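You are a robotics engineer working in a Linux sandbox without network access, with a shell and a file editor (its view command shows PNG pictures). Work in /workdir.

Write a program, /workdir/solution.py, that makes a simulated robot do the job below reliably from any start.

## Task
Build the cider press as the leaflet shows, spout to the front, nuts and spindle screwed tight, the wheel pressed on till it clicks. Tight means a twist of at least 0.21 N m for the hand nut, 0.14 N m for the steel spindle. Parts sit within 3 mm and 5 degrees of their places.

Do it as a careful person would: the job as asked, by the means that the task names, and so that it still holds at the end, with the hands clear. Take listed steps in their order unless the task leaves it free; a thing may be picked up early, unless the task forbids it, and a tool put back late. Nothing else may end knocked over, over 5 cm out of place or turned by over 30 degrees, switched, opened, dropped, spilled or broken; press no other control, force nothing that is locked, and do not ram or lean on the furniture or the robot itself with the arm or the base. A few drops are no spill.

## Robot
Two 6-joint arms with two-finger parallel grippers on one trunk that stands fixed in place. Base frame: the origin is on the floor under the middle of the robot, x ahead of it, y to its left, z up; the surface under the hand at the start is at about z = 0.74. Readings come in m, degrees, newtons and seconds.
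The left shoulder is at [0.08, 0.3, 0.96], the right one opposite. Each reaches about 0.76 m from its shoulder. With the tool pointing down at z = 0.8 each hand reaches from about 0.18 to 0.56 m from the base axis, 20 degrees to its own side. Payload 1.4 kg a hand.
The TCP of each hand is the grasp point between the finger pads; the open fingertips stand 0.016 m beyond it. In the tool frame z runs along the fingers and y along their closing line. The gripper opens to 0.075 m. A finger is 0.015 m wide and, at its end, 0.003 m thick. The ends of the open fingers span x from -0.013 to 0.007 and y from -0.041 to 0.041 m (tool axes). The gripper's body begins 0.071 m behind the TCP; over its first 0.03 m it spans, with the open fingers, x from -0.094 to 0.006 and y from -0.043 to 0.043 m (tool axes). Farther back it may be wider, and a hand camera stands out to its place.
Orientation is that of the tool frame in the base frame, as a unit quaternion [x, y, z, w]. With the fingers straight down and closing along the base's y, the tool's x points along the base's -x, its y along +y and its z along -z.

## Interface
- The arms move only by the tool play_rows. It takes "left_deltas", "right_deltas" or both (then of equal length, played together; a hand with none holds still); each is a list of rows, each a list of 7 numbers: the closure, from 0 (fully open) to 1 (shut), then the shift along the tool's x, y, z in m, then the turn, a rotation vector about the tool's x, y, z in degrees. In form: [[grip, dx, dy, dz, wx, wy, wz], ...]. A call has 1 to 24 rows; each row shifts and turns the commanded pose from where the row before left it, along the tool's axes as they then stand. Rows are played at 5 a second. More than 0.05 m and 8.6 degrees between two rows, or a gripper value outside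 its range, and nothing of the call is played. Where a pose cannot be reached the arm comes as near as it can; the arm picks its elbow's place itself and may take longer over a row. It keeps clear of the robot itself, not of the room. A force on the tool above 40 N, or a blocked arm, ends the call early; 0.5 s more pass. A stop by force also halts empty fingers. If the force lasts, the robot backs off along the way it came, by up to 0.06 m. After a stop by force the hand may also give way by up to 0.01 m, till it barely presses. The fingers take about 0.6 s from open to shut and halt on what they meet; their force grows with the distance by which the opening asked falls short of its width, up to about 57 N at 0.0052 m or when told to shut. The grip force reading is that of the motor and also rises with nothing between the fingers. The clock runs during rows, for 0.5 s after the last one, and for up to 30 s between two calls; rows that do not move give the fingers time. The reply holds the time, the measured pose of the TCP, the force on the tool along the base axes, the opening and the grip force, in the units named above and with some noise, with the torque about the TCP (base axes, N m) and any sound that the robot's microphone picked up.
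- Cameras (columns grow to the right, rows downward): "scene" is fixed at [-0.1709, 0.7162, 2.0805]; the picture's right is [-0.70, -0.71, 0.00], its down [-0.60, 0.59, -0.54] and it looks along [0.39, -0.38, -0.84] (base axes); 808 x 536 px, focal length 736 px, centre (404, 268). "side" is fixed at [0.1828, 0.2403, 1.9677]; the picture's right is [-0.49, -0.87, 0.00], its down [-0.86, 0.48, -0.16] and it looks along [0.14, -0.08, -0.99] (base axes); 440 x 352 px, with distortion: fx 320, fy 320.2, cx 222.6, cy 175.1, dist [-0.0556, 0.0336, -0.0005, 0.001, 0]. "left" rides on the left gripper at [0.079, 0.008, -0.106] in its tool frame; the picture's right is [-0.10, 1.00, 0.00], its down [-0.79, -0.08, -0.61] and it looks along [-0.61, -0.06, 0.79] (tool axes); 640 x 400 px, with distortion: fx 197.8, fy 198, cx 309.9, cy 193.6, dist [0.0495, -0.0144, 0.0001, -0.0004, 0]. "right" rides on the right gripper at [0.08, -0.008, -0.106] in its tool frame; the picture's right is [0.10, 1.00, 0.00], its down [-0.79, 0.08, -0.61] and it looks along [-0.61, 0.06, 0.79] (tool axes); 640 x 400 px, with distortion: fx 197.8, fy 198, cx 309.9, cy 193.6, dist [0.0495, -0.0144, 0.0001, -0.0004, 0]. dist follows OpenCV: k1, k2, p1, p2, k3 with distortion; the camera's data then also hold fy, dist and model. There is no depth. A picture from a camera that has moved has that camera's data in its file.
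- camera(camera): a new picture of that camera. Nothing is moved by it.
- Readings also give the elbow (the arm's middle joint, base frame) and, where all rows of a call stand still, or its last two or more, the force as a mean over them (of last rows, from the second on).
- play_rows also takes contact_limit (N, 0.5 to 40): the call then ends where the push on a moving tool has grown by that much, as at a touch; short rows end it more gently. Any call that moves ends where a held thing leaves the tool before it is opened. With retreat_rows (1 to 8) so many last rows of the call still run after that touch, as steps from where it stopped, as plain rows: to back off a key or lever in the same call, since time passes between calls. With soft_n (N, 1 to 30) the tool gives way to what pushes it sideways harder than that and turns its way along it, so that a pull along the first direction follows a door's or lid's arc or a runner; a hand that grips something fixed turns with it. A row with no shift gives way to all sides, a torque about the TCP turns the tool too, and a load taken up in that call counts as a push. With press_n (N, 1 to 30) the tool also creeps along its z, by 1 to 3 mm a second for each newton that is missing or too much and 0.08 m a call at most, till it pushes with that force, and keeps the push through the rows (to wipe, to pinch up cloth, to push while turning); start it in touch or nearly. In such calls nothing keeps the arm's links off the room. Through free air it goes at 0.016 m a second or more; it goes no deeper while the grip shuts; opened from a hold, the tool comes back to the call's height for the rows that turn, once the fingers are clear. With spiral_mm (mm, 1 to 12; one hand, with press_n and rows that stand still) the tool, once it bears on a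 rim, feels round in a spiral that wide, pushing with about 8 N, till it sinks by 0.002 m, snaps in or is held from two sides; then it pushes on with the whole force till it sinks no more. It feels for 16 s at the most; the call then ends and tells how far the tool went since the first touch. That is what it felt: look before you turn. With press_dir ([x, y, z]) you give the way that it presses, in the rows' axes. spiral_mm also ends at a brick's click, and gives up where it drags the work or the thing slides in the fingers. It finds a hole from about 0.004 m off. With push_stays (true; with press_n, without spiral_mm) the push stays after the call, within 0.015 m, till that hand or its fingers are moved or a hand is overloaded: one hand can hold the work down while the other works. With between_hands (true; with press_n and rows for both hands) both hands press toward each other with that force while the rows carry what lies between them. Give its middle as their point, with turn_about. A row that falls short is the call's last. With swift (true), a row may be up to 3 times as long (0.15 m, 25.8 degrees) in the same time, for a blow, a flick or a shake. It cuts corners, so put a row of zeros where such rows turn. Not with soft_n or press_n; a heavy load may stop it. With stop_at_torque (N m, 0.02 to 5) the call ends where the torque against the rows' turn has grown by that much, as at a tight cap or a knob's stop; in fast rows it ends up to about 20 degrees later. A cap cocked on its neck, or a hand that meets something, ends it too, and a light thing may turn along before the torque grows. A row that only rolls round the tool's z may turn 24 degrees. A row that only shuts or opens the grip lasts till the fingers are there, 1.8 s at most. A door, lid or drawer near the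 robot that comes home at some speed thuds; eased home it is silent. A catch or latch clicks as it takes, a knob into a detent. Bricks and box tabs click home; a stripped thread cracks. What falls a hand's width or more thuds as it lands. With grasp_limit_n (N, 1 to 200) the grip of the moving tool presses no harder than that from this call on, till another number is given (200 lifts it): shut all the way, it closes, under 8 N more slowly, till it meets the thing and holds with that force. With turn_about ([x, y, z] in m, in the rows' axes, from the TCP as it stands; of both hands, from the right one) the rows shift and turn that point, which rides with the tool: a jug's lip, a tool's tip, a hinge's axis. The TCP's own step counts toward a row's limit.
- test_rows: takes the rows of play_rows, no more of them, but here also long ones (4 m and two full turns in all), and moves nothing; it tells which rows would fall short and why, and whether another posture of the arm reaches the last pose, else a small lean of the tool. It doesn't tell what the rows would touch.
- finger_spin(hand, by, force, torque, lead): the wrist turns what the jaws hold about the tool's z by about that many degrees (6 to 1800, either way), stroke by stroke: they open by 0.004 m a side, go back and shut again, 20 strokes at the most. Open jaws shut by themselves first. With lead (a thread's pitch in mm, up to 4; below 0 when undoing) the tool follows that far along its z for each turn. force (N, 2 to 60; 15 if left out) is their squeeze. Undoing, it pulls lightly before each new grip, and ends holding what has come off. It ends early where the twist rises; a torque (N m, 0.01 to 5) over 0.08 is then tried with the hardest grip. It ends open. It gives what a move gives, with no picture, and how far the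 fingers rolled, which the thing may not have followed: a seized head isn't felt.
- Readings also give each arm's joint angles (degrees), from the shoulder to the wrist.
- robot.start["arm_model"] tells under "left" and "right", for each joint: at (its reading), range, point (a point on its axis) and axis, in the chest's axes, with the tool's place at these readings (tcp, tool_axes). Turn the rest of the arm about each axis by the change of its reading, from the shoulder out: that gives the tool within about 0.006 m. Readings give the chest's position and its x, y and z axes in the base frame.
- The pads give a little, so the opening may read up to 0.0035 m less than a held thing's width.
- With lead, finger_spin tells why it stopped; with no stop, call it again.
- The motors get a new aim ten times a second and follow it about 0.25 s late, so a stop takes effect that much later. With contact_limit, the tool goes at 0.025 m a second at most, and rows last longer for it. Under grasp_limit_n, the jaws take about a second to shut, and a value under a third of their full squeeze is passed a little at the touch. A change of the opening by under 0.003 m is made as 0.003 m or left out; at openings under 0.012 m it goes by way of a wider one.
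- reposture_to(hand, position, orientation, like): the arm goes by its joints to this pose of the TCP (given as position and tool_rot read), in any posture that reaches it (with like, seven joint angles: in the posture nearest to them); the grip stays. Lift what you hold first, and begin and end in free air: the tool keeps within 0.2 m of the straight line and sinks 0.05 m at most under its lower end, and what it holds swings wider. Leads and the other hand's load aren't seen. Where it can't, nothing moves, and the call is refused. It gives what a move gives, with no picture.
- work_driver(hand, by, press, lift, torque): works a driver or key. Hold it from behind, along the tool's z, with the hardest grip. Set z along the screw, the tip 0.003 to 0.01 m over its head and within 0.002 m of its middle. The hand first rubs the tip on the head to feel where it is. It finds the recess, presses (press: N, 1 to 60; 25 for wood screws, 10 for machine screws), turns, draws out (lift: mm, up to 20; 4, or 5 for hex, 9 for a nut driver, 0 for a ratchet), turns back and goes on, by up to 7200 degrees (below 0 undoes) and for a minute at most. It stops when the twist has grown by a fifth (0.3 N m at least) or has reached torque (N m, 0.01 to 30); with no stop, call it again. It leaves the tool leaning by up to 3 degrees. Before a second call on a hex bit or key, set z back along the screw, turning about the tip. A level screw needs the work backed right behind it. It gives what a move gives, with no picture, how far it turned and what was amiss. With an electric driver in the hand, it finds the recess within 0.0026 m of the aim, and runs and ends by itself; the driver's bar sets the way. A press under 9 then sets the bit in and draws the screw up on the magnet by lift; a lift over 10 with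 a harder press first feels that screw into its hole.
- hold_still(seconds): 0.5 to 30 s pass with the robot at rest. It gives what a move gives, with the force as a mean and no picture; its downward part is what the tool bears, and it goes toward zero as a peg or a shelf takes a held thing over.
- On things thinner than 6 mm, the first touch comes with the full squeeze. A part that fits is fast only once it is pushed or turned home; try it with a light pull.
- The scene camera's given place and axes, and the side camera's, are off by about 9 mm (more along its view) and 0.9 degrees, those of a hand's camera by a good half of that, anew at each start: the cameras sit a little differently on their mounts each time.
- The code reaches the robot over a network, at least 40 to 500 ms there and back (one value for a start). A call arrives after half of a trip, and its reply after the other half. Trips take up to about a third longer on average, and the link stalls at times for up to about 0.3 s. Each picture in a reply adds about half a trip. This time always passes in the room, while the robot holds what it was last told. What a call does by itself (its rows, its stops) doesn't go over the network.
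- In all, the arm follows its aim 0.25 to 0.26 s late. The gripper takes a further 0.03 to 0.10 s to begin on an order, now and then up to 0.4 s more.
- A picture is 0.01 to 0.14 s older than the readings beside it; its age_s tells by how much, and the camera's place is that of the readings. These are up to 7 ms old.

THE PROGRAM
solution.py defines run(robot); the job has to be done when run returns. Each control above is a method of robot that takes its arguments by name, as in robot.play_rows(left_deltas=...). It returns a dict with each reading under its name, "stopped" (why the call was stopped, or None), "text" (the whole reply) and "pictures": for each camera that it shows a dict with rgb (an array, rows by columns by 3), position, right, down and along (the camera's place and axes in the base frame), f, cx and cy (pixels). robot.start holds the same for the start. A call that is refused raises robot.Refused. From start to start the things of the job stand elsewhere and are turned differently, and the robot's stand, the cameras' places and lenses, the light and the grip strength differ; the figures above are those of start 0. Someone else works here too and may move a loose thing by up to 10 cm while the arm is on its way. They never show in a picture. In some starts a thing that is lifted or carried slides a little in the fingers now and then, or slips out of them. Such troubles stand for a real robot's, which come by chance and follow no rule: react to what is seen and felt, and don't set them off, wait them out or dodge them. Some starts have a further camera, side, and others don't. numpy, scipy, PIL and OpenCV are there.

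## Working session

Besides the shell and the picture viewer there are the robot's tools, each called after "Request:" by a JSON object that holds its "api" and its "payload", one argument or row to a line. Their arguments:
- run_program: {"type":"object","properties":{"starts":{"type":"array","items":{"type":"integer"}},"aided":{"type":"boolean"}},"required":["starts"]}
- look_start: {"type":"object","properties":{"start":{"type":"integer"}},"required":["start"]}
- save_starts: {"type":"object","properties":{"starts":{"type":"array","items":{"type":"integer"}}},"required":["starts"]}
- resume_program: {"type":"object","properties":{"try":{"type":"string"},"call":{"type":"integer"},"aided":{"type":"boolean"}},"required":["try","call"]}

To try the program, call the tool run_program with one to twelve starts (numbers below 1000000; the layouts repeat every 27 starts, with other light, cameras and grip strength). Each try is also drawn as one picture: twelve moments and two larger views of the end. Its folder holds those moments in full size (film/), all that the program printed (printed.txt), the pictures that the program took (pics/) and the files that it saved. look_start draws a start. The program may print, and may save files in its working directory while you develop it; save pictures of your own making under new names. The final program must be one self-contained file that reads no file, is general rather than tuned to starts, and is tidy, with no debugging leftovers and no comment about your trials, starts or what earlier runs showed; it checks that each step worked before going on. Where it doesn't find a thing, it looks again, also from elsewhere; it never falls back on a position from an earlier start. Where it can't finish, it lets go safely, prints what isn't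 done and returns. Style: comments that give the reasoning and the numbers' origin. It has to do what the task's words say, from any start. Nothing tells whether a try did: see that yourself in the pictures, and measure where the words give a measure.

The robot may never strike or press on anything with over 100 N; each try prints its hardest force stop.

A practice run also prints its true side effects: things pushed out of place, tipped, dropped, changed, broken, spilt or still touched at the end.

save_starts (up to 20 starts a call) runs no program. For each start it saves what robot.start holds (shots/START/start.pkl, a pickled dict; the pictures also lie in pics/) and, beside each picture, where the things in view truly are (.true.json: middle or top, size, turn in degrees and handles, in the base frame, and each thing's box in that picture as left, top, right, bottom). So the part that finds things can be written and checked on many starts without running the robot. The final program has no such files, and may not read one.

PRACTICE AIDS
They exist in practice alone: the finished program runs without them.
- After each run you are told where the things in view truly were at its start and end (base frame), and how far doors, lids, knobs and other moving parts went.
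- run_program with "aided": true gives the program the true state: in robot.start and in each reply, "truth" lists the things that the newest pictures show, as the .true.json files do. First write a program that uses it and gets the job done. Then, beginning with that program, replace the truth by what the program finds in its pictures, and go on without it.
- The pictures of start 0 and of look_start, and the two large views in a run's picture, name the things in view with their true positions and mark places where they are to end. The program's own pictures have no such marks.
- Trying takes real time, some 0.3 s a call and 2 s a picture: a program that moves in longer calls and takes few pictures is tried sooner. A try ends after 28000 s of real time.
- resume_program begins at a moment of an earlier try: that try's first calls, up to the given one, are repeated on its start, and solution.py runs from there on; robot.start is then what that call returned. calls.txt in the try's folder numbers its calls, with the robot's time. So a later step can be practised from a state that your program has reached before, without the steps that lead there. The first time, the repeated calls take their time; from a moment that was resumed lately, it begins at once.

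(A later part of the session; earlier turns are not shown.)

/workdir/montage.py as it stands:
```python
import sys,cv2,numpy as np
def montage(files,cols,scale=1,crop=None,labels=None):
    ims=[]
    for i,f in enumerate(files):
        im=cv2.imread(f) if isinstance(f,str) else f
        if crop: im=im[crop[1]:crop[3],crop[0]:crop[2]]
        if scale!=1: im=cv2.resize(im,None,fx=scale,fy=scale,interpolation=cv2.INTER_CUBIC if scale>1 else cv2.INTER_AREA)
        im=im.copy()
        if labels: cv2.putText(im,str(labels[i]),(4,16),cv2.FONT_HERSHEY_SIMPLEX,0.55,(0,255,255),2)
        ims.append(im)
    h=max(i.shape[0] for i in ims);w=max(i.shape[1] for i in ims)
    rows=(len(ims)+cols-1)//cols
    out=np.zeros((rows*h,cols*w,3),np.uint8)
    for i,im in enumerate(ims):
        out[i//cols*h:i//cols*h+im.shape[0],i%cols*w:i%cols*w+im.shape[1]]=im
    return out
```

```bash
cd /workdir; cat dev/src/10_geometry.py; cat dev/src/40_vision.py; cat dev/build.py
```

```text
import itertools

import cv2
import numpy as np
from scipy.spatial.transform import Rotation

# --------------------------------------------------------------------------------------
# Poses.  Lengths are in m, angles in degrees, a pose is a 4 x 4 matrix or a stack of them.
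# --------------------------------------------------------------------------------------


def shift(x=0.0, y=0.0, z=0.0):
    x, y, z = np.broadcast_arrays(x, y, z)
    pose = np.zeros(x.shape + (4, 4)) + np.eye(4)
    pose[..., 0, 3], pose[..., 1, 3], pose[..., 2, 3] = x, y, z
    return pose


def _turn(angle, i, j):
    angle = np.radians(angle)
    pose = np.zeros(np.shape(angle) + (4, 4)) + np.eye(4)
    pose[..., i, i] = pose[..., j, j] = np.cos(angle)
    pose[..., j, i] = np.sin(angle)
    pose[..., i, j] = -np.sin(angle)
    return pose


def turn_x(angle):
    return _turn(angle, 1, 2)


def turn_y(angle):
    return _turn(angle, 2, 0)


def turn_z(angle):
    return _turn(angle, 0, 1)


def pose_of(axes, place):
    pose = np.eye(4)
    pose[:3, :3], pose[:3, 3] = axes, place
    return pose


def inverse(pose):
    back = np.zeros_like(pose) + np.eye(4)
    back[..., :3, :3] = np.swapaxes(pose[..., :3, :3], -1, -2)
    back[..., :3, 3] = -(back[..., :3, :3] @ pose[..., :3, 3:])[..., 0]
    return back


def apply(pose, points):
    points = np.asarray(points, float)
    if pose.ndim == 2:
        return points @ pose[:3, :3].T + pose[:3, 3]
    return points @ np.swapaxes(pose[..., :3, :3], -1, -2) + pose[..., None, :3, 3]


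def from_step(step):
    """Pose of a step: three shifts, then a rotation vector in degrees."""
    return pose_of(Rotation.from_rotvec(np.radians(step[3:])).as_matrix(), step[:3])


def to_step(pose):
    return np.r_[pose[:3, 3], np.degrees(Rotation.from_matrix(pose[:3, :3]).as_rotvec())]


def flat_pose(x, y, z, yaw):
    return shift(x, y, z) @ turn_z(yaw)


def yaw_of(pose):
    return np.degrees(np.arctan2(pose[..., 1, 0] - pose[..., 0, 1], pose[..., 0, 0] + pose[..., 1, 1]))


def lean_of(pose):
    """Angle between a pose's z and the z of the frame that it is given in."""
    return np.degrees(np.arccos(np.clip(pose[..., 2, 2], -1, 1)))


def wrap(angle, period=360.0):
    return (angle + period / 2) % period - period / 2


def unit(vector):
    return vector / np.maximum(np.linalg.norm(vector, axis=-1, keepdims=True), 1e-12)


def size(vector):
    return float(np.linalg.norm(vector))


# --------------------------------------------------------------------------------------
# Shapes: unions of convex solids, each spanned between two like polygons.
# --------------------------------------------------------------------------------------

GREY, WOOD, RED, BLACK, STEEL, HIDDEN = range(6)


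def polygon(sides, apothem):
    """Regular polygon with a flat facing +x."""
    angle = np.radians((np.arange(sides) + 0.5) * 360 / sides)
    return apothem / np.cos(np.pi / sides) * np.c_[np.cos(angle), np.sin(angle)]


def circle(radius, sides=20):
    return polygon(sides, radius * (1 + 2 * np.cos(np.pi / sides)) / 3)


def oblong(x0, x1, y0, y1):
    return np.array([[x1, y0], [x1, y1], [x0, y1], [x0, y0]])


def solid(outline, z0, z1, stuff, at=np.eye(4), top=None, smooth=False):
    top = outline if top is None else top
    rings = [apply(at, np.c_[ring, np.full(len(ring), z)]) for ring, z in ((outline, z0), (top, z1))]
    return [(np.vstack(rings), stuff, smooth)]


def rod(radius, z0, z1, stuff, at=np.eye(4), top=None, sides=20):
    return solid(circle(radius, sides), z0, z1, stuff, at, None if top is None else circle(top, sides), True)


def wall(inner, outer, z0, z1, stuff, smooth=False):
    """A ring between two like polygons, one solid for each side."""
    solids = []
    for k in range(len(inner)):
        solids += solid(np.array([outer[k - 1], outer[k], inner[k], inner[k - 1]]), z0, z1, stuff, smooth=smooth)
    return solids


class Shape:
    """Solids with their planes (to cast rays at) and their edges (to find in pictures)."""

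    def __init__(self, solids):
        most = max(len(corners) // 2 for corners, _, _ in solids) + 2
        self.normals = np.zeros((len(solids), most, 3))
        self.offsets = np.ones((len(solids), most))
        self.stuff = np.array([stuff for _, stuff, _ in solids])
        self.corners = np.vstack([corners for corners, _, _ in solids])
        self.middles = np.array([corners.mean(0) for corners, _, _ in solids])
        self.radii = np.array([np.linalg.norm(c - c.mean(0), axis=1).max() for c, _, _ in solids])
        self.middle = (self.corners.min(0) + self.corners.max(0)) / 2
        self.radius = np.linalg.norm(self.corners - self.middle, axis=1).max()
        edges, first = [], 0
        for index, (corners, _, smooth) in enumerate(solids):
            n = len(corners) // 2
            low, high, k = corners[:n], corners[n:], np.arange(n)
            after = (k + 1) % n
            caps = [np.cross(ring - ring[0], ring[after] - ring[0]).sum(0) for ring in (low, high)]
            normals = unit(np.vstack([np.cross(high[after] - low, high - low[after])] + caps))
            centres = np.vstack([(low + low[after] + high + high[after]) / 4, low.mean(0), high.mean(0)])
            normals *= np.sign(((centres - corners.mean(0)) * normals).sum(1))[:, None]
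            self.normals[index, :n + 2] = normals
            self.offsets[index, :n + 2] = (normals * centres).sum(1)
            # Columns: two corners, the solid, two faces, and whether it shows only in outline.
            for a, b, face, other, soft in ((k, after, k, n, False), (n + k, n + after, k, n + 1, False),
                                            (after, n + after, k, after, smooth and n > 4)):
                edges.append(np.column_stack(np.broadcast_arrays(first + a, first + b, index, face, other, soft)))
            first += 2 * n
        self.edges = np.vstack(edges).astype(int)

    def cast(self, origin, rays):
        """For unit rays from one origin: distance to the first hit, its stuff and its normal."""
        depth, stuff, normal = np.full(len(rays), np.inf), np.zeros(len(rays), int), np.zeros((len(rays), 3))

        def passes(middles, radii, chosen):
            along = chosen @ (middles - origin).T
            return (((middles - origin) ** 2).sum(-1) - along ** 2 < radii ** 2) & (along > -radii)

        near = np.flatnonzero(passes(self.middle, self.radius, rays))
        ray, index = np.nonzero(passes(self.middles, self.radii, rays[near]))
        ray = near[ray]
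        slope = (self.normals[index] @ rays[ray][:, :, None])[..., 0]
        slope[np.abs(slope) < 1e-9] = 1e-9
        reach = (self.offsets - self.normals @ origin)[index] / slope
        enter = np.where(slope < 0, reach, -np.inf)
        face, enter = enter.argmax(1), enter.max(1)
        hits = np.flatnonzero((enter > 0) & (enter < np.where(slope > 0, reach, np.inf).min(1)))
        hits = hits[np.argsort(-enter[hits])]
        depth[ray[hits]] = enter[hits]
        stuff[ray[hits]] = self.stuff[index[hits]]
        normal[ray[hits]] = self.normals[index[hits], face[hits]]
        return depth, stuff, normal

    def edges_from(self, origin):
        """Corner pairs of the edges that may show from this point."""
        facing = self.normals @ origin > self.offsets
        one, other = (facing[self.edges[:, 2], self.edges[:, k]] for k in (3, 4))
        return self.edges[np.where(self.edges[:, 5] > 0, one != other, one | other), :2]

# --------------------------------------------------------------------------------------
# Pictures, and finding a shape's edges in them.
# --------------------------------------------------------------------------------------

TABLE_Z = 0.74


class Picture:
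    """A picture with its lens.  Camera axes: x to the right, y down, z along the view."""

    def __init__(self, data):
        self.rgb = np.asarray(data["rgb"], np.float32)
        self.focal = np.array([data["f"], data.get("fy", data["f"])], float)
        self.centre = np.array([data["cx"], data["cy"]], float)
        self.dist = np.array(data.get("dist", np.zeros(5)), float)
        axes = np.array([data["right"], data["down"], data["along"]], float).T
        self.read = pose_of(Rotation.from_matrix(axes).as_matrix(), data["position"])
        self.pose = self.read.copy()

    def _bend(self, flat):
        k1, k2, p1, p2, k3 = self.dist
        x, y = flat[..., 0], flat[..., 1]
        # The polynomial holds only within the picture, whose corners lie at r2 = 3.7.
        r2 = np.minimum(x * x + y * y, 3.8)
        gain = 1 + r2 * (k1 + r2 * (k2 + r2 * k3))
        return np.stack([x * gain + 2 * p1 * x * y + p2 * (r2 + 2 * x * x),
                         y * gain + 2 * p2 * x * y + p1 * (r2 + 2 * y * y)], -1)

    def pixels(self, points):
        """Pixels of points given in the camera's axes."""
        flat = np.clip(points[..., :2] / np.maximum(points[..., 2:], 1e-4), -20, 20)
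        return self._bend(flat) * self.focal + self.centre

    def rays(self, pixels):
        bent = (np.asarray(pixels, float) - self.centre) / self.focal
        flat = bent.copy()
        for _ in range(5):
            flat += bent - self._bend(flat)
        return unit(np.concatenate([flat, np.ones_like(flat[..., :1])], -1))

    def inside(self, pixels, border=3):
        rows, columns = self.rgb.shape[:2]
        return ((pixels > border) & (pixels < np.array([columns, rows]) - 1 - border)).all(-1)

    def colours(self, pixels):
        grid = pixels.reshape(len(pixels), -1, 2).astype(np.float32)
        found = cv2.remap(self.rgb, grid, None, cv2.INTER_LINEAR, borderMode=cv2.BORDER_REPLICATE)
        return found.reshape(pixels.shape[:-1] + (3,))

    def balance(self):
        """Scale the colours so that the grey table, the commonest thing at its height, is 1."""
        rows, columns = self.rgb.shape[:2]
        grid = np.stack(np.meshgrid(np.arange(4, columns, 8), np.arange(4, rows, 8)), -1).reshape(-1, 2)
        rays = self.rays(grid) @ self.pose[:3, :3].T
        hit = self.pose[:3, 3] + rays * ((TABLE_Z - self.pose[2, 3]) / np.minimum(rays[:, 2], -1e-3))[:, None]
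        colour = self.rgb[grid[:, 1], grid[:, 0]]
        plain = (np.ptp(colour, axis=1) < 0.38 * colour.max(1)) & (colour.mean(1) > 0.55 * np.percentile(colour, 85))
        on_table = plain & (np.abs(hit[:, 0] - 0.6) < 0.22) & (np.abs(hit[:, 1] - 0.05) < 0.6)
        self.rgb = self.rgb / np.median(colour[on_table if on_table.sum() > 40 else plain], 0)
        return self


def first_hits(camera, rays, scene):
    """What rays from the camera meet in a scene of (shape, pose): distance, stuff, normal, which."""
    rays = rays @ camera[:3, :3].T
    depth = np.minimum((TABLE_Z - camera[2, 3]) / np.minimum(rays[:, 2], -1e-3), 5.0)
    stuff, which = np.full(len(rays), GREY), np.full(len(rays), -1)
    normal = np.zeros((len(rays), 3)) + [0, 0, 1]
    for index, (shape, pose) in enumerate(scene):
        d, s, n = shape.cast(apply(inverse(pose), camera[:3, 3]), rays @ pose[:3, :3])
        nearer = d < depth
        depth[nearer], stuff[nearer], which[nearer] = d[nearer], s[nearer], index
        normal[nearer] = n[nearer] @ pose[:3, :3].T
    return depth, stuff, normal, which


def contrast_table():
    """For each pair of stuffs a mix of red, green and blue that rises from the first to the second.

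    Red and wood are told by hue, which shadows leave alone, black by brightness.  Pairs with no
    entry differ only by shading or gleam, of unknown sign.
    """
    table = np.zeros((6, 6, 3))
    for lows, high, mix in (((GREY, STEEL, BLACK), RED, (1, -1, 0)), ((WOOD,), RED, (1.1, -2.2, 0.6)),
                            ((GREY, STEEL), WOOD, (1, 0, -1)), ((BLACK,), WOOD, (1, 0, 0)),
                            ((BLACK,), GREY, (0.33, 0.33, 0.33)), ((BLACK,), STEEL, (0.33, 0.33, 0.33))):
        for low in lows:
            table[low, high], table[high, low] = mix, -np.array(mix)
    return table


CONTRAST = contrast_table()


class Edges:
    """Points on the edges that one shape of a scene shows, and where the picture has them."""

    def __init__(self, picture, camera, scene, index, spacing=3.5):
        shape, pose = scene[index]
        self.picture = picture
        view = inverse(camera) @ pose
        pairs = shape.edges_from(inverse(view)[:3, 3])
        ends = apply(view, shape.corners)[pairs]
        length = np.linalg.norm(np.diff(picture.pixels(ends), axis=1)[:, 0], axis=1)
        # Short edges of round things take turns, so that the spacing holds along a whole curve.
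        count = np.diff(np.r_[0, np.round(np.cumsum(np.minimum(length, 500) / spacing))]).astype(int)
        edge = np.repeat(np.arange(len(pairs)), count)
        part = (np.arange(len(edge)) - np.repeat(np.cumsum(count) - count, count) + 0.5) / count[edge]
        along = ends[edge, 1] - ends[edge, 0]
        points = ends[edge, 0] + part[:, None] * along
        pixels = picture.pixels(points)
        across = unit(picture.pixels(points + 1e-4 * unit(along)) - pixels) @ np.array([[0, 1], [-1, 0]])
        keep = np.flatnonzero(picture.inside(pixels) & (points[:, 2] > 0.02))
        sides = pixels[keep] + np.array([-0.8, 0.8])[:, None, None] * across[keep]
        depth, stuff, normal, which = (found.reshape((2, len(keep)) + found.shape[1:]) for found in
                                       first_hits(camera, picture.rays(sides.reshape(-1, 2)), scene))
        distance = np.linalg.norm(points[keep], axis=1)
        slack = 0.002 + 0.022 * distance
        gap = np.abs(depth[0] - depth[1])
        shows = (((which == index) & (np.abs(depth - distance) < slack)).any(0)
                 & (depth > distance - slack).all(0) & (stuff != HIDDEN).all(0)
                 & ((stuff[0] != stuff[1]) | ((normal[0] * normal[1]).sum(1) < 0.85) | (gap > 2 * slack)))
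        keep = keep[shows]
        self.pairs, self.part, self.across = pairs[edge[keep]], part[keep], across[keep]
        self.points = self.points_on(shape)
        self.stuff = stuff[:, shows]
        self.mix = CONTRAST[self.stuff[0], self.stuff[1]]
        self.sure = self.mix.any(1)
        self.mix[~self.sure] = 0.33
        self.found, self.strength = np.zeros(len(keep)), np.zeros(len(keep))

    def points_on(self, shape):
        ends = shape.corners[self.pairs]
        return ends[:, 0] + self.part[:, None] * (ends[:, 1] - ends[:, 0])

    def search(self, view, reach):
        """Look across each edge, up to `reach` pixels from where this view of the shape puts it."""
        if not len(self.points):
            return self
        pixels = self.picture.pixels(apply(view, self.points))
        steps = np.arange(-np.ceil(reach) - 2, np.ceil(reach) + 2.1, 0.5)
        along = self.across @ np.array([[0, 1], [-1, 0]])
        lines = (pixels[:, None, None] + steps[:, None, None] * self.across[:, None, None]
                 + np.array([-1.0, 0, 1])[:, None] * along[:, None, None])
        colour = self.picture.colours(lines).mean(2)
        level = (colour * self.mix[:, None]).sum(2)
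        bright = colour.mean(2) + 0.15
        by_hue = (self.mix.min(1) * self.mix.max(1) < 0)[:, None]
        # The edge is chosen by ratios, which shading leaves alone, and placed by plain levels,
        # whose blur is even on both sides.
        ratio = np.where(by_hue, 0.6 * level / bright, np.sign(level) * np.log(np.abs(level) + 0.15))
        rise, sharp = ratio[:, 4:] - ratio[:, :-4], level[:, 3:-1] - level[:, 1:-3]
        steps, row = steps[2:-2], np.arange(len(pixels))
        score = np.where(self.sure[:, None], rise, np.abs(rise))
        peak = (score >= np.roll(score, 1, 1)) & (score >= np.roll(score, -1, 1)) & (np.abs(steps) <= reach)
        best = (score * peak * np.exp(-(steps / reach) ** 2)).argmax(1).clip(2, len(steps) - 3)
        self.strength = np.maximum(score[row, best], 0) * peak[row, best] * self.picture.inside(pixels, 2)
        window = best[:, None] + np.arange(-2, 3)
        mass = np.maximum(sharp[row[:, None], window] * np.sign(rise[row, best])[:, None], 1e-6) ** 3
        self.found = (pixels * self.across).sum(1) + (mass * steps[window]).sum(1) / mass.sum(1)
        return self

    def misses(self, view, points=None):
        """How many pixels each found edge lies from where this view of the shape puts it."""
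        pixels = self.picture.pixels(apply(view, self.points if points is None else points))
        return self.found - (pixels * self.across).sum(1)

    def weights(self, misses, scale):
        clear = np.clip(self.strength / 0.12, 0, 1) ** 2 * np.where(self.sure, 1.0, 0.35)
        return clear / (1 + (misses / scale) ** 2) ** 2

    def slopes(self, view):
        """Pixels across each edge for a step of the shape in its own axes."""
        points = apply(view, self.points)
        pixels = self.picture.pixels(points)
        grade = np.stack([((self.picture.pixels(points + 1e-5 * axis) - pixels) * self.across).sum(1) / 1e-5
                          for axis in view[:3, :3].T], 1)
        return np.c_[grade, np.radians(np.cross(self.points, grade))]
import glob,sys
def text(): return ''.join(open(f).read().rstrip('\n')+'\n\n' for f in sorted(glob.glob('/workdir/dev/src/*.py'))).rstrip('\n')+'\n'
open('/workdir/dev/sol.py','w').write(text())
```

```bash
cd /workdir; cat dev/lib0.py; cat dev/shapes0.py
```

```text
import numpy as np, pickle, cv2
from scipy.spatial.transform import Rotation as Ro
np.set_printoptions(precision=4,suppress=True,linewidth=200)
def rx(a): a=np.radians(a);c,s=np.cos(a),np.sin(a);return np.array([[1,0,0],[0,c,-s],[0,s,c]])
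def ry(a): a=np.radians(a);c,s=np.cos(a),np.sin(a);return np.array([[c,0,s],[0,1,0],[-s,0,c]])
def rz(a): a=np.radians(a);c,s=np.cos(a),np.sin(a);return np.array([[c,-s,0],[s,c,0],[0,0,1]])
def T(R=np.eye(3),p=(0,0,0)):
    M=np.eye(4);M[:3,:3]=R;M[:3,3]=p;return M
def inv(M): return T(M[:3,:3].T,-M[:3,:3].T@M[:3,3])
SIDE={'left':1,'right':-1}
LO=np.array([-148,-88,2,-88,-88,-118.]);HI=np.array([173,118,175,88,88,118.])
L1=.264;L2=np.hypot(.06,.245);PH=np.degrees(np.arctan2(.06,.245))
def qread(r,h):
    q=np.array(r[h+'_joint angles'])[[0,1,3,4,5,6]];s=-SIDE[h]
    return np.array([s*q[0],q[1],q[2],q[3],s*(q[4]-90),s*q[5]])
def fk(h,q):
    M=T(rz(q[0]),(.06,.3*SIDE[h],.96))@T(ry(q[1]),(.02,0,0))@T(ry(q[2]),(0,0,.264))@T(ry(q[3]),(-.06,0,.245))@T(rx(q[4]),(0,0,.074))@T(rz(q[5]))@T(p=(.044,0,.1663))
    return M
def ik(h,M):
    R=M[:3,:3];W=M[:3,3]-R@[.044,0,.1663]-[.06,.3*SIDE[h],.96]
    a1=np.degrees(np.arctan2(W[1],W[0]));Q=rz(-a1)@R
    a5=np.degrees(np.arcsin(np.clip(-Q[1,2],-1,1)));p=np.degrees(np.arctan2(Q[0,2],Q[2,2]))%360;a6=np.degrees(np.arctan2(Q[1,0],Q[1,1]))
    u=np.hypot(W[0],W[1])-.02-.074*np.sin(np.radians(p));v=W[2]-.074*np.cos(np.radians(p));d=np.hypot(u,v)
    c=(d*d-L1**2-L2**2)/(2*L1*L2)
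    if abs(c)>1: return None
    e=np.arccos(c);q2=np.degrees(np.arctan2(u,v)-np.arctan2(L2*np.sin(e),L1+L2*np.cos(e)));q3=np.degrees(e)+PH
    return np.array([a1,q2,q3,p-q2-q3,a5,a6])
def ok(h,M,m=2):
    q=ik(h,M)
    return q is not None and (q[1:]>LO[1:]+m).all() and (q[1:]<HI[1:]-m).all()
def tool(p,az=0,tilt=0,roll=0): return T(rz(az)@ry(180-tilt)@rz(roll),p)
def pose(r,h): return T(Ro.from_quat(r[h+'_tool_rot']).as_matrix(),r[h+'_position'])
class Arm:
    def __init__(s,robot,h):
        s.robot=robot;s.h=h;s.r=robot.start;s.cmd=pose(s.r,h);s.grip=0;s.log=[]
    def play(s,poses,**kw):
        rows=[];c=s.cmd
        for P in poses:
            D=inv(c)@P;rows.append([s.grip,*D[:3,3],*np.degrees(Ro.from_matrix(D[:3,:3]).as_rotvec())]);c=P
        for i in range(0,len(rows),24):
            s.r=s.robot.play_rows(**{s.h+'_deltas':[[float(x) for x in r] for r in rows[i:i+24]]},**kw)
            if s.r['stopped']: print('stopped',s.r['stopped']); s.cmd=pose(s.r,s.h); return s.r
        s.cmd=c;return s.r
    def line(s,P,step=.03,rot=7,rest=0,**kw):
        D=inv(s.cmd)@P;w=Ro.from_matrix(D[:3,:3]).as_rotvec()
        n=int(max(1,np.ceil(np.linalg.norm(D[:3,3])/step),np.ceil(np.degrees(np.linalg.norm(w))/rot)))
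        return s.play([s.cmd@T(Ro.from_rotvec(w*k/n).as_matrix(),D[:3,3]*k/n) for k in range(1,n+1)]+[P]*rest,**kw)
    def joint(s,P,rest=2):
        a=ik(s.h,s.cmd);b=ik(s.h,P);assert ok(s.h,P),(P,b)
        for n in range(1,100):
            ps=[s.cmd]+[fk(s.h,a+(b-a)*k/n) for k in range(1,n+1)]
            Ds=[inv(x)@y for x,y in zip(ps,ps[1:])]
            if all(np.linalg.norm(D[:3,3])<.035 and Ro.from_matrix(D[:3,:3]).magnitude()<.13 for D in Ds): break
        return s.play(ps[1:]+[P]*rest)
    def pin(s,P):
        s.r=s.robot.reposture_to(hand=s.h,position=[float(x) for x in P[:3,3]],orientation=[float(x) for x in Ro.from_matrix(P[:3,:3]).as_quat()]);s.cmd=P
    def pic(s,tag=''):
        r=s.robot.camera(camera=s.h);p=r['pictures'][s.h]
        s.log.append(dict(tag=tag,pic=p,r={k:v for k,v in s.r.items() if k!='pictures'},cmd=s.cmd,truth=r.get('truth'),h=s.h));return p
from sol import *
D=dict(bx=.105,by=.142,bz=.02,ry=.119,rr=.0065,rz1=.16,tr=.004,rz2=.195,pg=.0715,pgr=.006,pgt=.003,pgz=.009,pnx=.098,pny=.0195,pnr=.004,pnz=.014,
 ro=.0705,ri=.05,rh=.02,so=.067,si=.0535,sw=.0215, ho=.0715,hi=.05,hh=.0175, bl=.138,bw=.016,bh=.022,bhy=.119,bhr=.0046,bcr=.0065,
 na=.016,nh=.019,nr=.004, po=.095,pi=.093,ph=.024,pf=.003,pb=.049,pbz=.008,spl=.128,spw=.013,spz=.008,sph=.016)
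def base(d):
    s=solid(oblong(-d['bx'],d['bx'],-d['by'],d['by']),0,d['bz'],WOOD)
    for k in (1,-1):
        s+=rod(d['rr'],d['bz'],d['rz1'],STEEL,shift(0,k*d['ry']))+rod(d['tr'],d['rz1'],d['rz2'],STEEL,shift(0,k*d['ry']))
        s+=rod(d['pnr'],d['bz'],d['bz']+d['pnz'],BLACK,shift(-d['pnx'],k*d['pny']),sides=12)
        for j in (1,-1): s+=rod(d['pgr'],d['bz'],d['bz']+d['pgz'],BLACK,shift(j*d['pg'],k*d['pg']),top=d['pgt'],sides=12)
    return Shape(s)
def ring(d):
    s=wall(polygon(8,d['ri']),polygon(8,d['si']),0,d['rh'],BLACK)+wall(polygon(8,d['so']),polygon(8,d['ro']),0,d['rh'],BLACK)+wall(polygon(8,d['si']),polygon(8,d['so']),0,.004,BLACK)
    for k in range(8):
        a=np.array([[d['si'],d['sw']],[d['so'],d['sw']],[d['so'],d['so']*np.tan(np.pi/8)]]);R=turn_z(45)[:2,:2]
        s+=solid(np.vstack([a,(a[1::-1]*[1,-1])@R.T]),.004,d['rh'],BLACK,turn_z(45*k))
    return Shape(s)
def hoop(d): return Shape(wall(polygon(8,d['hi']),polygon(8,d['ho']),0,d['hh'],RED))
def beam(d):
    s=solid(oblong(-d['bl'],d['bl'],-d['bw'],d['bw']),0,d['bh'],RED)
    for x,r in ((d['bhy'],d['bhr']),(-d['bhy'],d['bhr']),(0,d['bcr'])): s+=rod(r,-.00005,d['bh']+.00005,BLACK,shift(x))
    return Shape(s)
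def nut(d): return Shape(solid(polygon(8,d['na']),0,d['nh'],BLACK))
def pan(d):
    s=wall(circle(d['pi'],48),circle(d['po'],48),0,d['ph'],STEEL,True)+rod(d['pi'],0,d['pf'],STEEL,sides=24)+solid(polygon(8,d['pb']),d['pf'],d['pbz'],STEEL)
    s+=solid(oblong(-d['spl'],-d['po'],-d['spw'],d['spw']),d['spz'],d['spz']+.002,STEEL)
    for k in (1,-1): s+=solid(oblong(-d['spl'],-d['po'],k*(d['spw']-.001)-.001,k*(d['spw']-.001)+.001),d['spz'],d['sph'],STEEL)
    return Shape(s)
def gripper(w,g=.002):
    s=[]
    for k in (1,-1):
        at=shift(0,k*w/2)@np.diag([1,k,1,1.])
        s+=solid(oblong(-.095,.008+g,-g,.028+g),-.072,-.045,HIDDEN,at,oblong(-.07,.008+g,-g,.028+g))+solid(oblong(-.07,.008+g,-g,.028+g),-.045,.016+g,HIDDEN,at,oblong(-.006,.006+g,-g,.003+g))
    s+=solid(oblong(-.095,.006+g,-.06,.06),-.1,-.062,HIDDEN)+rod(.036,-.17,-.1,HIDDEN,shift(-.044))
    return Shape(s)
def draw(pic,cam,scene,idx,scale=2,crop=None,found=False):
    im=np.clip(pic.rgb[...,::-1]*150,0,255).astype(np.uint8);im=cv2.resize(im,None,fx=scale,fy=scale,interpolation=cv2.INTER_CUBIC)
    for i in idx:
        e=Edges(pic,cam,scene,i,spacing=6/scale);view=inverse(cam)@scene[i][1]
        for (u,v),su in zip((pic.pixels(apply(view,e.points))+.5)*scale-.5,e.sure):
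            cv2.circle(im,(int(round(u*8)),int(round(v*8))),4,(0,255,0) if su else (255,255,0),-1,cv2.LINE_AA,3)
    if crop is not None: im=im[int(crop[1]*scale):int(crop[3]*scale),int(crop[0]*scale):int(crop[2]*scale)]
    return im
D.update(wo=.045,wi=.037,wh=.010,whr=.011,whz=.028,wsw=.003,wsz=.008, ar=.049,ah=.012,asr=.012,asz=.113,acr=.013,acz=.116,
  sx=.02,sy=.005,sz=.1, kx=.115,ky=.043,kz=.03,kpx=.054,kpy=.025,kf=.008, or0=.025,oz0=.008,or1=.013,oz1=.045,ohr=.007,
  dr=.006,dz=.046,da=.013,dh=.062,dp=.004,dt=.079)
def wheel(d):
    s=wall(circle(d['wi'],32),circle(d['wo'],32),0,d['wh'],RED,True)+rod(d['whr'],0,d['whz'],RED)
    for k in range(6): s+=solid(oblong(.008,d['wi']+.001,-d['wsw'],d['wsw']),0.001,d['wsz'],RED,turn_z(60*k))
    return Shape(s)
def ram(d): return Shape(rod(d['ar'],0,d['ah'],WOOD,sides=32)+rod(d['asr'],d['ah'],d['asz'],WOOD)+rod(d['acr'],d['asz'],d['acz'],STEEL))
def stave(d): return Shape(solid(oblong(-d['sx'],d['sx'],-d['sy'],d['sy']),0,d['sz'],WOOD))
def rack(d): return Shape(solid(oblong(-d['kx'],d['kx'],-d['ky'],d['ky']),0,d['kz'],WOOD))
def holder(d): return Shape(rod(d['or0'],0,d['oz0'],WOOD)+rod(d['or1'],d['oz0'],d['oz1'],WOOD)+rod(d['ohr'],d['oz0'],d['oz1']+.0001,BLACK))
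def spindle(d): return Shape(rod(d['dr'],0,d['dz'],STEEL)+solid(polygon(6,d['da']),d['dz'],d['dh'],STEEL)+rod(d['dp'],d['dh'],d['dt'],STEEL))
```

```bash
cd /workdir; ls start0 start0/pics shots/0 shots/0/pics pics | head -80; cat shots/0/pics/000_scene.true.json | head -150
```

```text
pics:

shots/0:
pics
start.pkl

shots/0/pics:
000_left.json
000_left.png
000_left.true.json
000_right.json
000_right.png
000_right.true.json
000_scene.json
000_scene.png
000_scene.true.json
000_side.json
000_side.png
000_side.true.json

start0:
pics

start0/pics:
000_left.json
000_left.png
000_right.json
000_right.png
000_scene.json
000_scene.png
000_side.json
000_side.png
{"time_s": 0.0, "things": [{"name": "juice pan", "centre": [0.39, 0.422, 0.752], "size": [0.19, 0.223, 0.024], "yaw": -180.0, "tilt": 0, "foot_top_z": [0.74, 0.764], "box": [257, 323, 360, 417]}, {"name": "slotted ring", "centre": [0.616, 0.355, 0.75], "size": [0.141, 0.141, 0.02], "yaw": 120.0, "tilt": 0, "foot_top_z": [0.74, 0.76], "box": [222, 252, 295, 317]}, {"name": "oak stave", "centre": [0.299, -0.105, 0.798], "size": [0.04, 0.01, 0.1], "yaw": -90.0, "tilt": 0, "foot_top_z": [0.748, 0.848], "box": [507, 214, 528, 248]}, {"name": "oak stave", "centre": [0.299, -0.159, 0.798], "size": [0.04, 0.01, 0.1], "yaw": -90.0, "tilt": 0, "foot_top_z": [0.748, 0.848], "box": [524, 199, 544, 233]}, {"name": "oak stave", "centre": [0.299, -0.213, 0.798], "size": [0.04, 0.01, 0.1], "yaw": -90.0, "tilt": 0, "foot_top_z": [0.748, 0.848], "box": [540, 185, 560, 219]}, {"name": "oak stave", "centre": [0.299, -0.267, 0.798], "size": [0.04, 0.01, 0.1], "yaw": -90.0, "tilt": 0, "foot_top_z": [0.748, 0.848], "box": [555, 172, 575, 206]}, {"name": "oak stave", "centre": [0.349, -0.105, 0.798], "size": [0.04, 0.01, 0.1], "yaw": -90.0,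 "tilt": 0, "foot_top_z": [0.748, 0.848], "box": [490, 200, 509, 234]}, {"name": "oak stave", "centre": [0.349, -0.159, 0.798], "size": [0.04, 0.01, 0.1], "yaw": -90.0, "tilt": 0, "foot_top_z": [0.748, 0.848], "box": [507, 186, 526, 220]}, {"name": "oak stave", "centre": [0.349, -0.213, 0.798], "size": [0.04, 0.01, 0.1], "yaw": -90.0, "tilt": 0, "foot_top_z": [0.748, 0.848], "box": [522, 172, 542, 206]}, {"name": "oak stave", "centre": [0.349, -0.267, 0.798], "size": [0.04, 0.01, 0.1], "yaw": -90.0, "tilt": 0, "foot_top_z": [0.748, 0.848], "box": [538, 159, 557, 193]}, {"name": "top hoop", "centre": [0.537, -0.157, 0.749], "size": [0.143, 0.143, 0.018], "yaw": 26.0, "tilt": 0, "foot_top_z": [0.74, 0.757], "box": [418, 147, 484, 202]}, {"name": "wooden ram", "centre": [0.461, -0.354, 0.798], "size": [0.098, 0.098, 0.116], "yaw": 89.0, "tilt": 0, "foot_top_z": [0.74, 0.856], "box": [509, 113, 551, 164]}, {"name": "cross beam", "centre": [0.311, 0.08, 0.751], "size": [0.276, 0.032, 0.022], "yaw": -94.0, "tilt": 0, "foot_top_z": [0.74, 0.762], "box": [398, 250, 504, 339]}, {"name": "hand nut", "centre": [0.329, 0.549, 0.749], "size": [0.032, 0.032, 0.019], "yaw": -113.0, "tilt": 0, "foot_top_z": [0.74, 0.759], "box": [266, 430, 284, 447]}, {"name": "hand nut", "centre": [0.392, 0.281, 0.749], "size": [0.032, 0.032, 0.019], "yaw": -89.0, "tilt": 0, "foot_top_z": [0.74, 0.759], "box": [349, 320, 365, 336]}, {"name": "steel spindle", "centre": [0.298, -0.366, 0.751], "size": [0.026, 0.03, 0.079], "yaw": -77.0, "tilt": 82, "foot_top_z": [0.732, 0.77], "box": [576, 170, 595, 192]}]}
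```

View /workdir/start0/pics/000_scene.png

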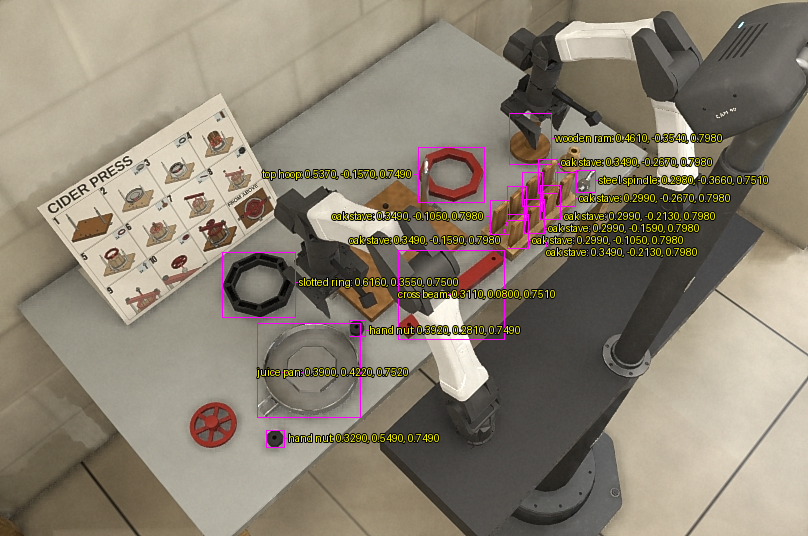

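```bash
cd /workdir; ls -la tmp | head -100; cat dev/ba.py; cat dev/errm.py
```

```text
total 5400
drwxr-xr-x 2 agent agent    4096 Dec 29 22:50 .
drwxr-xr-x 8 agent agent    4096 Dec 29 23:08 ..
-rw-r--r-- 1 agent agent 2581114 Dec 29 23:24 a.png
-rw-r--r-- 1 agent agent 2935341 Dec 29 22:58 b.png
import sys,time;sys.path.insert(0,'/workdir')
from shapes0 import *
from montage import montage
import pickle,lib0
np.set_printoptions(precision=2,suppress=True,linewidth=200)
def bundle(views,objs,D,free,reaches,lens=False,verbose=True):
    """views: dict(pic,cam,tool,w,h,skip); objs: dict(f,pose,prior pose,sig(6),use)"""
    D0=dict(D)
    for reach in reaches:
        shapes=[o['f'](D) for o in objs]
        dsh=[{k:o['f']({**D,k:D[k]+1e-5}) for k in free} for o in objs]
        dsh=[{k:s for k,s in d.items() if abs(s.corners-sh.corners).max()>0} for d,sh in zip(dsh,shapes)]
        nv,no,nf=len(views),len(objs),len(free);N=6*nv+6*no+nf+10
        A=np.zeros((N,N));b=np.zeros(N);stat=[]
        for vi,v in enumerate(views):
            pic=v['pic'];cam=v['cam']
            scene=[(s,o['pose']) for s,o in zip(shapes,objs)]+[(gripper(v['w']),cam@inverse(pic.read)@v['tool'])]
            v['scene']=scene;good=tot=0;sq=0
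            for oi,o in enumerate(objs):
                if not o.get('use',1) or oi in v.get('skip',()): continue
                view=inverse(cam)@o['pose']
                c=apply(view,shapes[oi].middle)
                if c[2]<-.1 or size(c)>.6: continue
                e=Edges(pic,cam,scene,oi).search(view,reach)
                if len(e.points)<3: continue
                e.found-=v.get('bias',0)*e.sure*np.sign(e.stuff[0]-e.stuff[1])
                m=e.misses(view);w=e.weights(m,reach/3)*(e.sure|(reach<5))
                good+=((abs(m)<1)&(e.strength>.05))[e.sure].sum();tot+=e.sure.sum();sq+=(m**2*e.sure*(abs(m)<1)*(e.strength>.05)).sum()
                J=[np.stack([(m-e.misses(inverse(cam@from_step(h*x))@o['pose']))/h for x,h in zip(np.eye(6),[1e-5]*3+[1e-3]*3)],1),e.slopes(view)]
                idx=list(range(6*vi,6*vi+6))+list(range(6*nv+6*oi,6*nv+6*oi+6))
                for k,s in dsh[oi].items():
                    J.append(((m-e.misses(view,e.points_on(s)))/1e-5)[:,None]);idx.append(6*nv+6*no+free.index(k))
                if lens:
                    P=apply(view,e.points);fl=P[:,:2]/P[:,2:];r2=(fl**2).sum(1);rad=(fl*e.across).sum(1)
                    J.append(np.c_[rad,e.across,rad*r2*198,e.sure*np.sign(e.stuff[0]-e.stuff[1])]);idx+=list(range(N-10,N-5) if v['h']=='left' else range(N-5,N))
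                J=np.hstack(J);A[np.ix_(idx,idx)]+=J.T@(J*w[:,None]);b[idx]+=J.T@(m*w)
            v['q']=good/max(tot,1);v['rms']=np.sqrt(sq/max(good,1))
            i=slice(6*vi,6*vi+6);A[i,i]+=np.diag([1e4]*3+[.1]*3)*v.get('hold',1)
        for oi,o in enumerate(objs):
            i=slice(6*nv+6*oi,6*nv+6*oi+6);W=1/np.array(o['sig'])**2;A[i,i]+=np.diag(W);b[i]+=W*to_step(inverse(o['pose'])@o['prior'])
        for k,n in enumerate(free): i=6*nv+6*no+k;A[i,i]+=1/.003**2
        A[N-10:,N-10:]+=np.eye(10)*1e-3
        x=np.linalg.solve(A,b)
        for vi,v in enumerate(views): v['cam']=v['cam']@from_step(x[6*vi:6*vi+6])
        for oi,o in enumerate(objs): o['pose']=o['pose']@from_step(x[6*nv+6*oi:6*nv+6*oi+6])
        for k,n in enumerate(free): D[n]+=x[6*nv+6*no+k]
        if lens:
            for v in views:
                y=x[-10:-5] if v['h']=='left' else x[-5:];v['pic'].focal+=y[0];v['pic'].centre+=y[1:3];v['pic'].dist[0]+=y[3];v['bias']=v.get('bias',0)+y[4]
        if verbose: print(reach,'q',np.mean([v['q'] for v in views]).round(3),'rms',np.mean([v['rms'] for v in views]).round(3),)
    if lens:
        for h in ('left','right'):
            for v in [v for v in views if v['h']==h][:1]: print(h,v['pic'].focal,v['pic'].centre,v['pic'].dist*100,v['bias'])
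    print({k:round(float(D[k])*1e3,1) for k in free})
def obj(f,x,y,yaw,s=.0004,sy=.4,z=.74,use=1,lean=.01): 
    P=flat_pose(x,y,z,yaw);return dict(f=f,pose=P,prior=P.copy(),sig=[s,s,2e-5,lean,lean,sy],use=use)
def mkview(x):
    pic=Picture(x['pic']).balance();return dict(pic=pic,cam=pic.read.copy(),tool=lib0.pose(x['r'],x['h']),w=x['r'][x['h']+'_width'],h=x['h'],r=x['r'],cmd=x['cmd'],tag=x['tag'])
from ba import *
SIDE=lib0.SIDE
def frames(h,q):
    M=shift(.06,.3*SIDE[h],.96)@turn_z(q[0]);F=[M];ax=[2]
    for s,t,a,k in ((shift(.02),turn_y,1,1),(shift(0,0,.264),turn_y,1,2),(shift(-.06,0,.245),turn_y,1,3),(shift(0,0,.074),turn_x,0,4),(np.eye(4),turn_z,2,5)):
        M=M@s@t(q[k]);F.append(M);ax.append(a)
    return F,np.array([f[:3,a] for f,a in zip(F,ax)]),np.array([f[:3,3] for f in F]),M@shift(.044,0,.1663)
def grav(h,q):
    F,A,P,tool=frames(h,q);tau=np.zeros(6)
    for k,m,c in ((1,1.24,(0,0,.132)),(2,.85,(-.054,0,.12)),(3,.46,(-.05,0,.058)),(4,.35,(0,0,.004)),(5,.7,(0.005,0,.08))):
        p=apply(F[k],c)
        for j in range(k+1): tau[j]+=A[j]@np.cross(p-P[j],[0,0,-9.81*m])
    return tau
def rows(v):
    h=v['h'];tool=v['tool'];q=lib0.qread(v['r'],h);F,A,P,t=frames(h,q)
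    cam=v['pic'].read;Rm=cam[:3,:3]
    J=np.r_[Rm.T@np.radians(np.cross(A,cam[:3,3]-P)).T*1e3,Rm.T@A.T]
    y=to_step(inverse(cam)@v['cam'])*([1e3]*3+[1]*3)
    return q,J,y,grav(h,q),lib0.ik(h,v['cmd'])-q,cam
def regress(vs,feats,show=True):
    X=[];Y=[]
    for v in vs:
        q,J,y,tau,lag,cam=rows(v);cols=[np.eye(6),J]
        if 'flex' in feats: cols.append((J*tau)[:,1:])
        if 'play' in feats: cols.append((J*np.tanh(tau/np.array([.1,.3,.3,.05,.05,.03])))[:,1:])
        if 'lag' in feats: cols.append(J*np.clip(lag,-1,1))
        if 'gain' in feats: cols.append(J*q/90)
        if 'base' in feats:
            Rm=cam[:3,:3];r=cam[:3,3]-[.06,.3*SIDE[v['h']],.92]
            cols.append(np.block([[Rm.T,Rm.T@np.radians(np.cross(np.eye(3)[:2],r)).T*1e3],[np.zeros((3,3)),Rm.T[:,:2]]]))
        X.append(np.hstack(cols));Y.append(y)
    X=np.array(X);Y=np.array(Y);W=np.array([1,1,1,4,4,4.])
    Xf=(X*W[:,None]).reshape(-1,X.shape[2]);x=np.linalg.solve(Xf.T@Xf+np.eye(X.shape[2])*.01,Xf.T@(Y*W).ravel())
    res=Y-X@x
    print(feats,'rms',np.sqrt((res**2).mean(0)))
    if show: print('   mount',x[:6],'off',x[6:12],'rest',x[12:])
    return res
if __name__=='__main__':
    views,objs,D=pickle.load(open('ba1.pkl','rb'))
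    for h in SIDE:
        vs=[v for v in views if v['h']==h and v['q']>.8];print(h,len(vs))
        for f in ([],['flex'],['play'],['lag'],['gain'],['base'],['flex','play'],['flex','lag'],['flex','play','lag'],['flex','play','lag','gain','base']): regress(vs,f)
```

```bash
cd /workdir; ls runs/005_start0/pics | head -30; ls runs/004_start11/pics runs/003_start10/pics | head -40; cat runs/005_start0/calls.txt | head -30; cat solution.py
```

```text
000_left.json
000_left.png
000_right.json
000_right.png
000_scene.json
000_scene.png
000_side.json
000_side.png
007_left.json
007_left.png
011_left.json
011_left.png
016_left.json
016_left.png
022_left.json
022_left.png
027_left.json
027_left.png
032_left.json
032_left.png
036_left.json
036_left.png
038_left.json
038_left.png
042_left.json
042_left.png
047_left.json
047_left.png
052_left.json
052_left.png
runs/003_start10/pics:
000_left.json
000_left.png
000_right.json
000_right.png
000_scene.json
000_scene.png
000_side.json
000_side.png

runs/004_start11/pics:
000_left.json
000_left.png
000_right.json
000_right.png
000_scene.json
000_scene.png
000_side.json
000_side.png
007_scene.json
007_scene.png
1 0.9 s reposture_to
2 1.9 s reposture_to
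3 2.7 s play_rows
4 4.2 s play_rows
5 6.0 s play_rows
6 6.1 s camera
7 7.7 s play_rows
8 8.7 s play_rows
9 10.8 s play_rows
10 10.9 s camera
11 12.6 s play_rows
12 15.3 s play_rows
13 17.3 s play_rows
14 17.4 s camera
15 19.2 s play_rows
16 22.2 s play_rows
17 24.4 s play_rows
18 24.6 s camera
19 26.4 s play_rows
20 27.8 s play_rows
21 29.9 s play_rows
22 30.0 s camera
23 31.7 s play_rows
24 33.6 s play_rows
25 35.6 s play_rows
26 35.8 s camera
27 37.3 s play_rows
28 40.7 s play_rows
29 40.9 s camera
30 42.6 s play_rows
import sys,time; sys.path.insert(0,'/workdir/dev')
from lib0 import *
PTS=np.array([[0,0,.016,1],[0,.04,.016,1],[0,-.04,.016,1],[-.094,.06,-.07,1],[-.094,-.06,-.07,1],[.11,0,-.09,1],[.09,0,-.13,1],[-.1,0,-.2,1]])
def run(robot):
    t0=time.time()
    rng=np.random.default_rng(1)
    tr={t['name']:t for t in robot.start['truth']}
    B=np.array(tr['juice pan']['centre'])+[.09,-.33,.01]
    L=Arm(robot,'left');R=Arm(robot,'right')
    CAM={}
    for h in SIDE:
        p=robot.start['pictures'][h];CAM[h]=inv(pose(robot.start,h))@T(np.array([p['right'],p['down'],p['along']]).T,p['position'])
    def safe(M):
        P=(PTS@M.T)[:,:3];near=(abs(P[:,0]-B[0])<.11)&(abs(P[:,1]-B[1])<.22)
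        return (P[:,2]>np.where(near,.975,.885)).all() and (P[:,0]<B[0]+.12).all() and (P[:,0]>.2).all()
    park={h:tool((.3,.52*SIDE[h],.97),40*SIDE[h]) for h in SIDE}
    for A in (L,R):
        A.pin(T(p=(-.02,0,.09))@A.cmd);A.joint(park[A.h])
    def pathok(A,P):
        a=ik(A.h,A.cmd);b=ik(A.h,P)
        return all(safe(fk(A.h,a+(b-a)*k)) for k in np.linspace(0,1,25))
    for A in (L,R):
        n=0
        while n<22:
            p=B+rng.uniform([-.25,-.3,.13],[.05,.3,.33]);az=np.degrees(np.arctan2(p[1]-.3*SIDE[A.h],p[0]-.06))
            P=tool(p,az+rng.uniform(-60,60),rng.uniform(-5,75),rng.uniform(-100,100) if n%2 else 0)
            if not ok(A.h,P,5) or not safe(P): continue
            c=inv(P@CAM[A.h])@[*B,1]
            if c[2]<0 or abs(c[0]/c[2])>.8 or not -.7<c[1]/c[2]<-.05: continue
            if not pathok(A,P): continue
            A.joint(P,3);A.pic('cal');n+=1
        while not pathok(A,park[A.h]): A.joint(tool((.36,.2*SIDE[A.h],1.06),-20*SIDE[A.h],30))
        A.joint(park[A.h])
    print('time',time.time()-t0,L.r['t'],R.r['t'])
    if B[0]<.49 and abs(B[1]-.09)<.01:
        # the right camera looks at the left gripper
        PL=tool((.36,.06,1.06),-40,30)
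        L.joint(PL)
        for roll,g in ((0,0),(0,1),(-50,0),(-100,0),(50,0),(100,0),(100,1)):
            PL=tool((.36,.06,1.06),-40,30,roll);L.grip=g
            if not ok('left',PL): print('skip',roll);continue
            L.joint(PL,4)
            tgt=(PL@[0,0,-.06,1])[:3];best=None
            for i in range(6000):
                P=tool(tgt+rng.uniform([-.1,-.25,-.1],[.15,-.13,.2]),rng.uniform(30,120),rng.uniform(40,110),rng.uniform(-100,100))
                if not ok('right',P,5) or not safe(P): continue
                c=inv(P@CAM['right'])@[*tgt,1]
                s=abs(c[0]/c[2])+abs(c[1]/c[2]+.42)+3*c[2]
                if c[2]>0 and (best is None or s<best[0]) and (PTS@P.T)[:,1].max()<-.075: best=(s,P)
            if roll==0 and g==0: R.joint(best[1],3)
            R.pic('gripper');R.log[-1]['other']=L.r
    pickle.dump((L.log,R.log),open('log.pkl','wb'))
```

```bash
cd /workdir; python -c "
from montage import montage
import glob,cv2
f=sorted(glob.glob('runs/005_start0/pics/*_left.png'))
im=montage(f,3,0.7,None,[x[-12:-9] for x in f])
print(type(im))
"; cat montage.py
```

```text
<class 'numpy.ndarray'>
import sys,cv2,numpy as np
def montage(files,cols,scale=1,crop=None,labels=None):
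    ims=[]
    for i,f in enumerate(files):
        im=cv2.imread(f) if isinstance(f,str) else f
        if crop: im=im[crop[1]:crop[3],crop[0]:crop[2]]
        if scale!=1: im=cv2.resize(im,None,fx=scale,fy=scale,interpolation=cv2.INTER_CUBIC if scale>1 else cv2.INTER_AREA)
        im=im.copy()
        if labels: cv2.putText(im,str(labels[i]),(4,16),cv2.FONT_HERSHEY_SIMPLEX,0.55,(0,255,255),2)
        ims.append(im)
    h=max(i.shape[0] for i in ims);w=max(i.shape[1] for i in ims)
    rows=(len(ims)+cols-1)//cols
    out=np.zeros((rows*h,cols*w,3),np.uint8)
    for i,im in enumerate(ims):
        out[i//cols*h:i//cols*h+im.shape[0],i%cols*w:i%cols*w+im.shape[1]]=im
    return out
```

```bash
cd /workdir; python -c "
from montage import montage
import glob,cv2
f=sorted(glob.glob('runs/005_start0/pics/*_left.png'))
cv2.imwrite('tmp/a.png',montage(f,3,0.7,None,[x[-12:-9] for x in f]))
"
```

```text
(no output)
```

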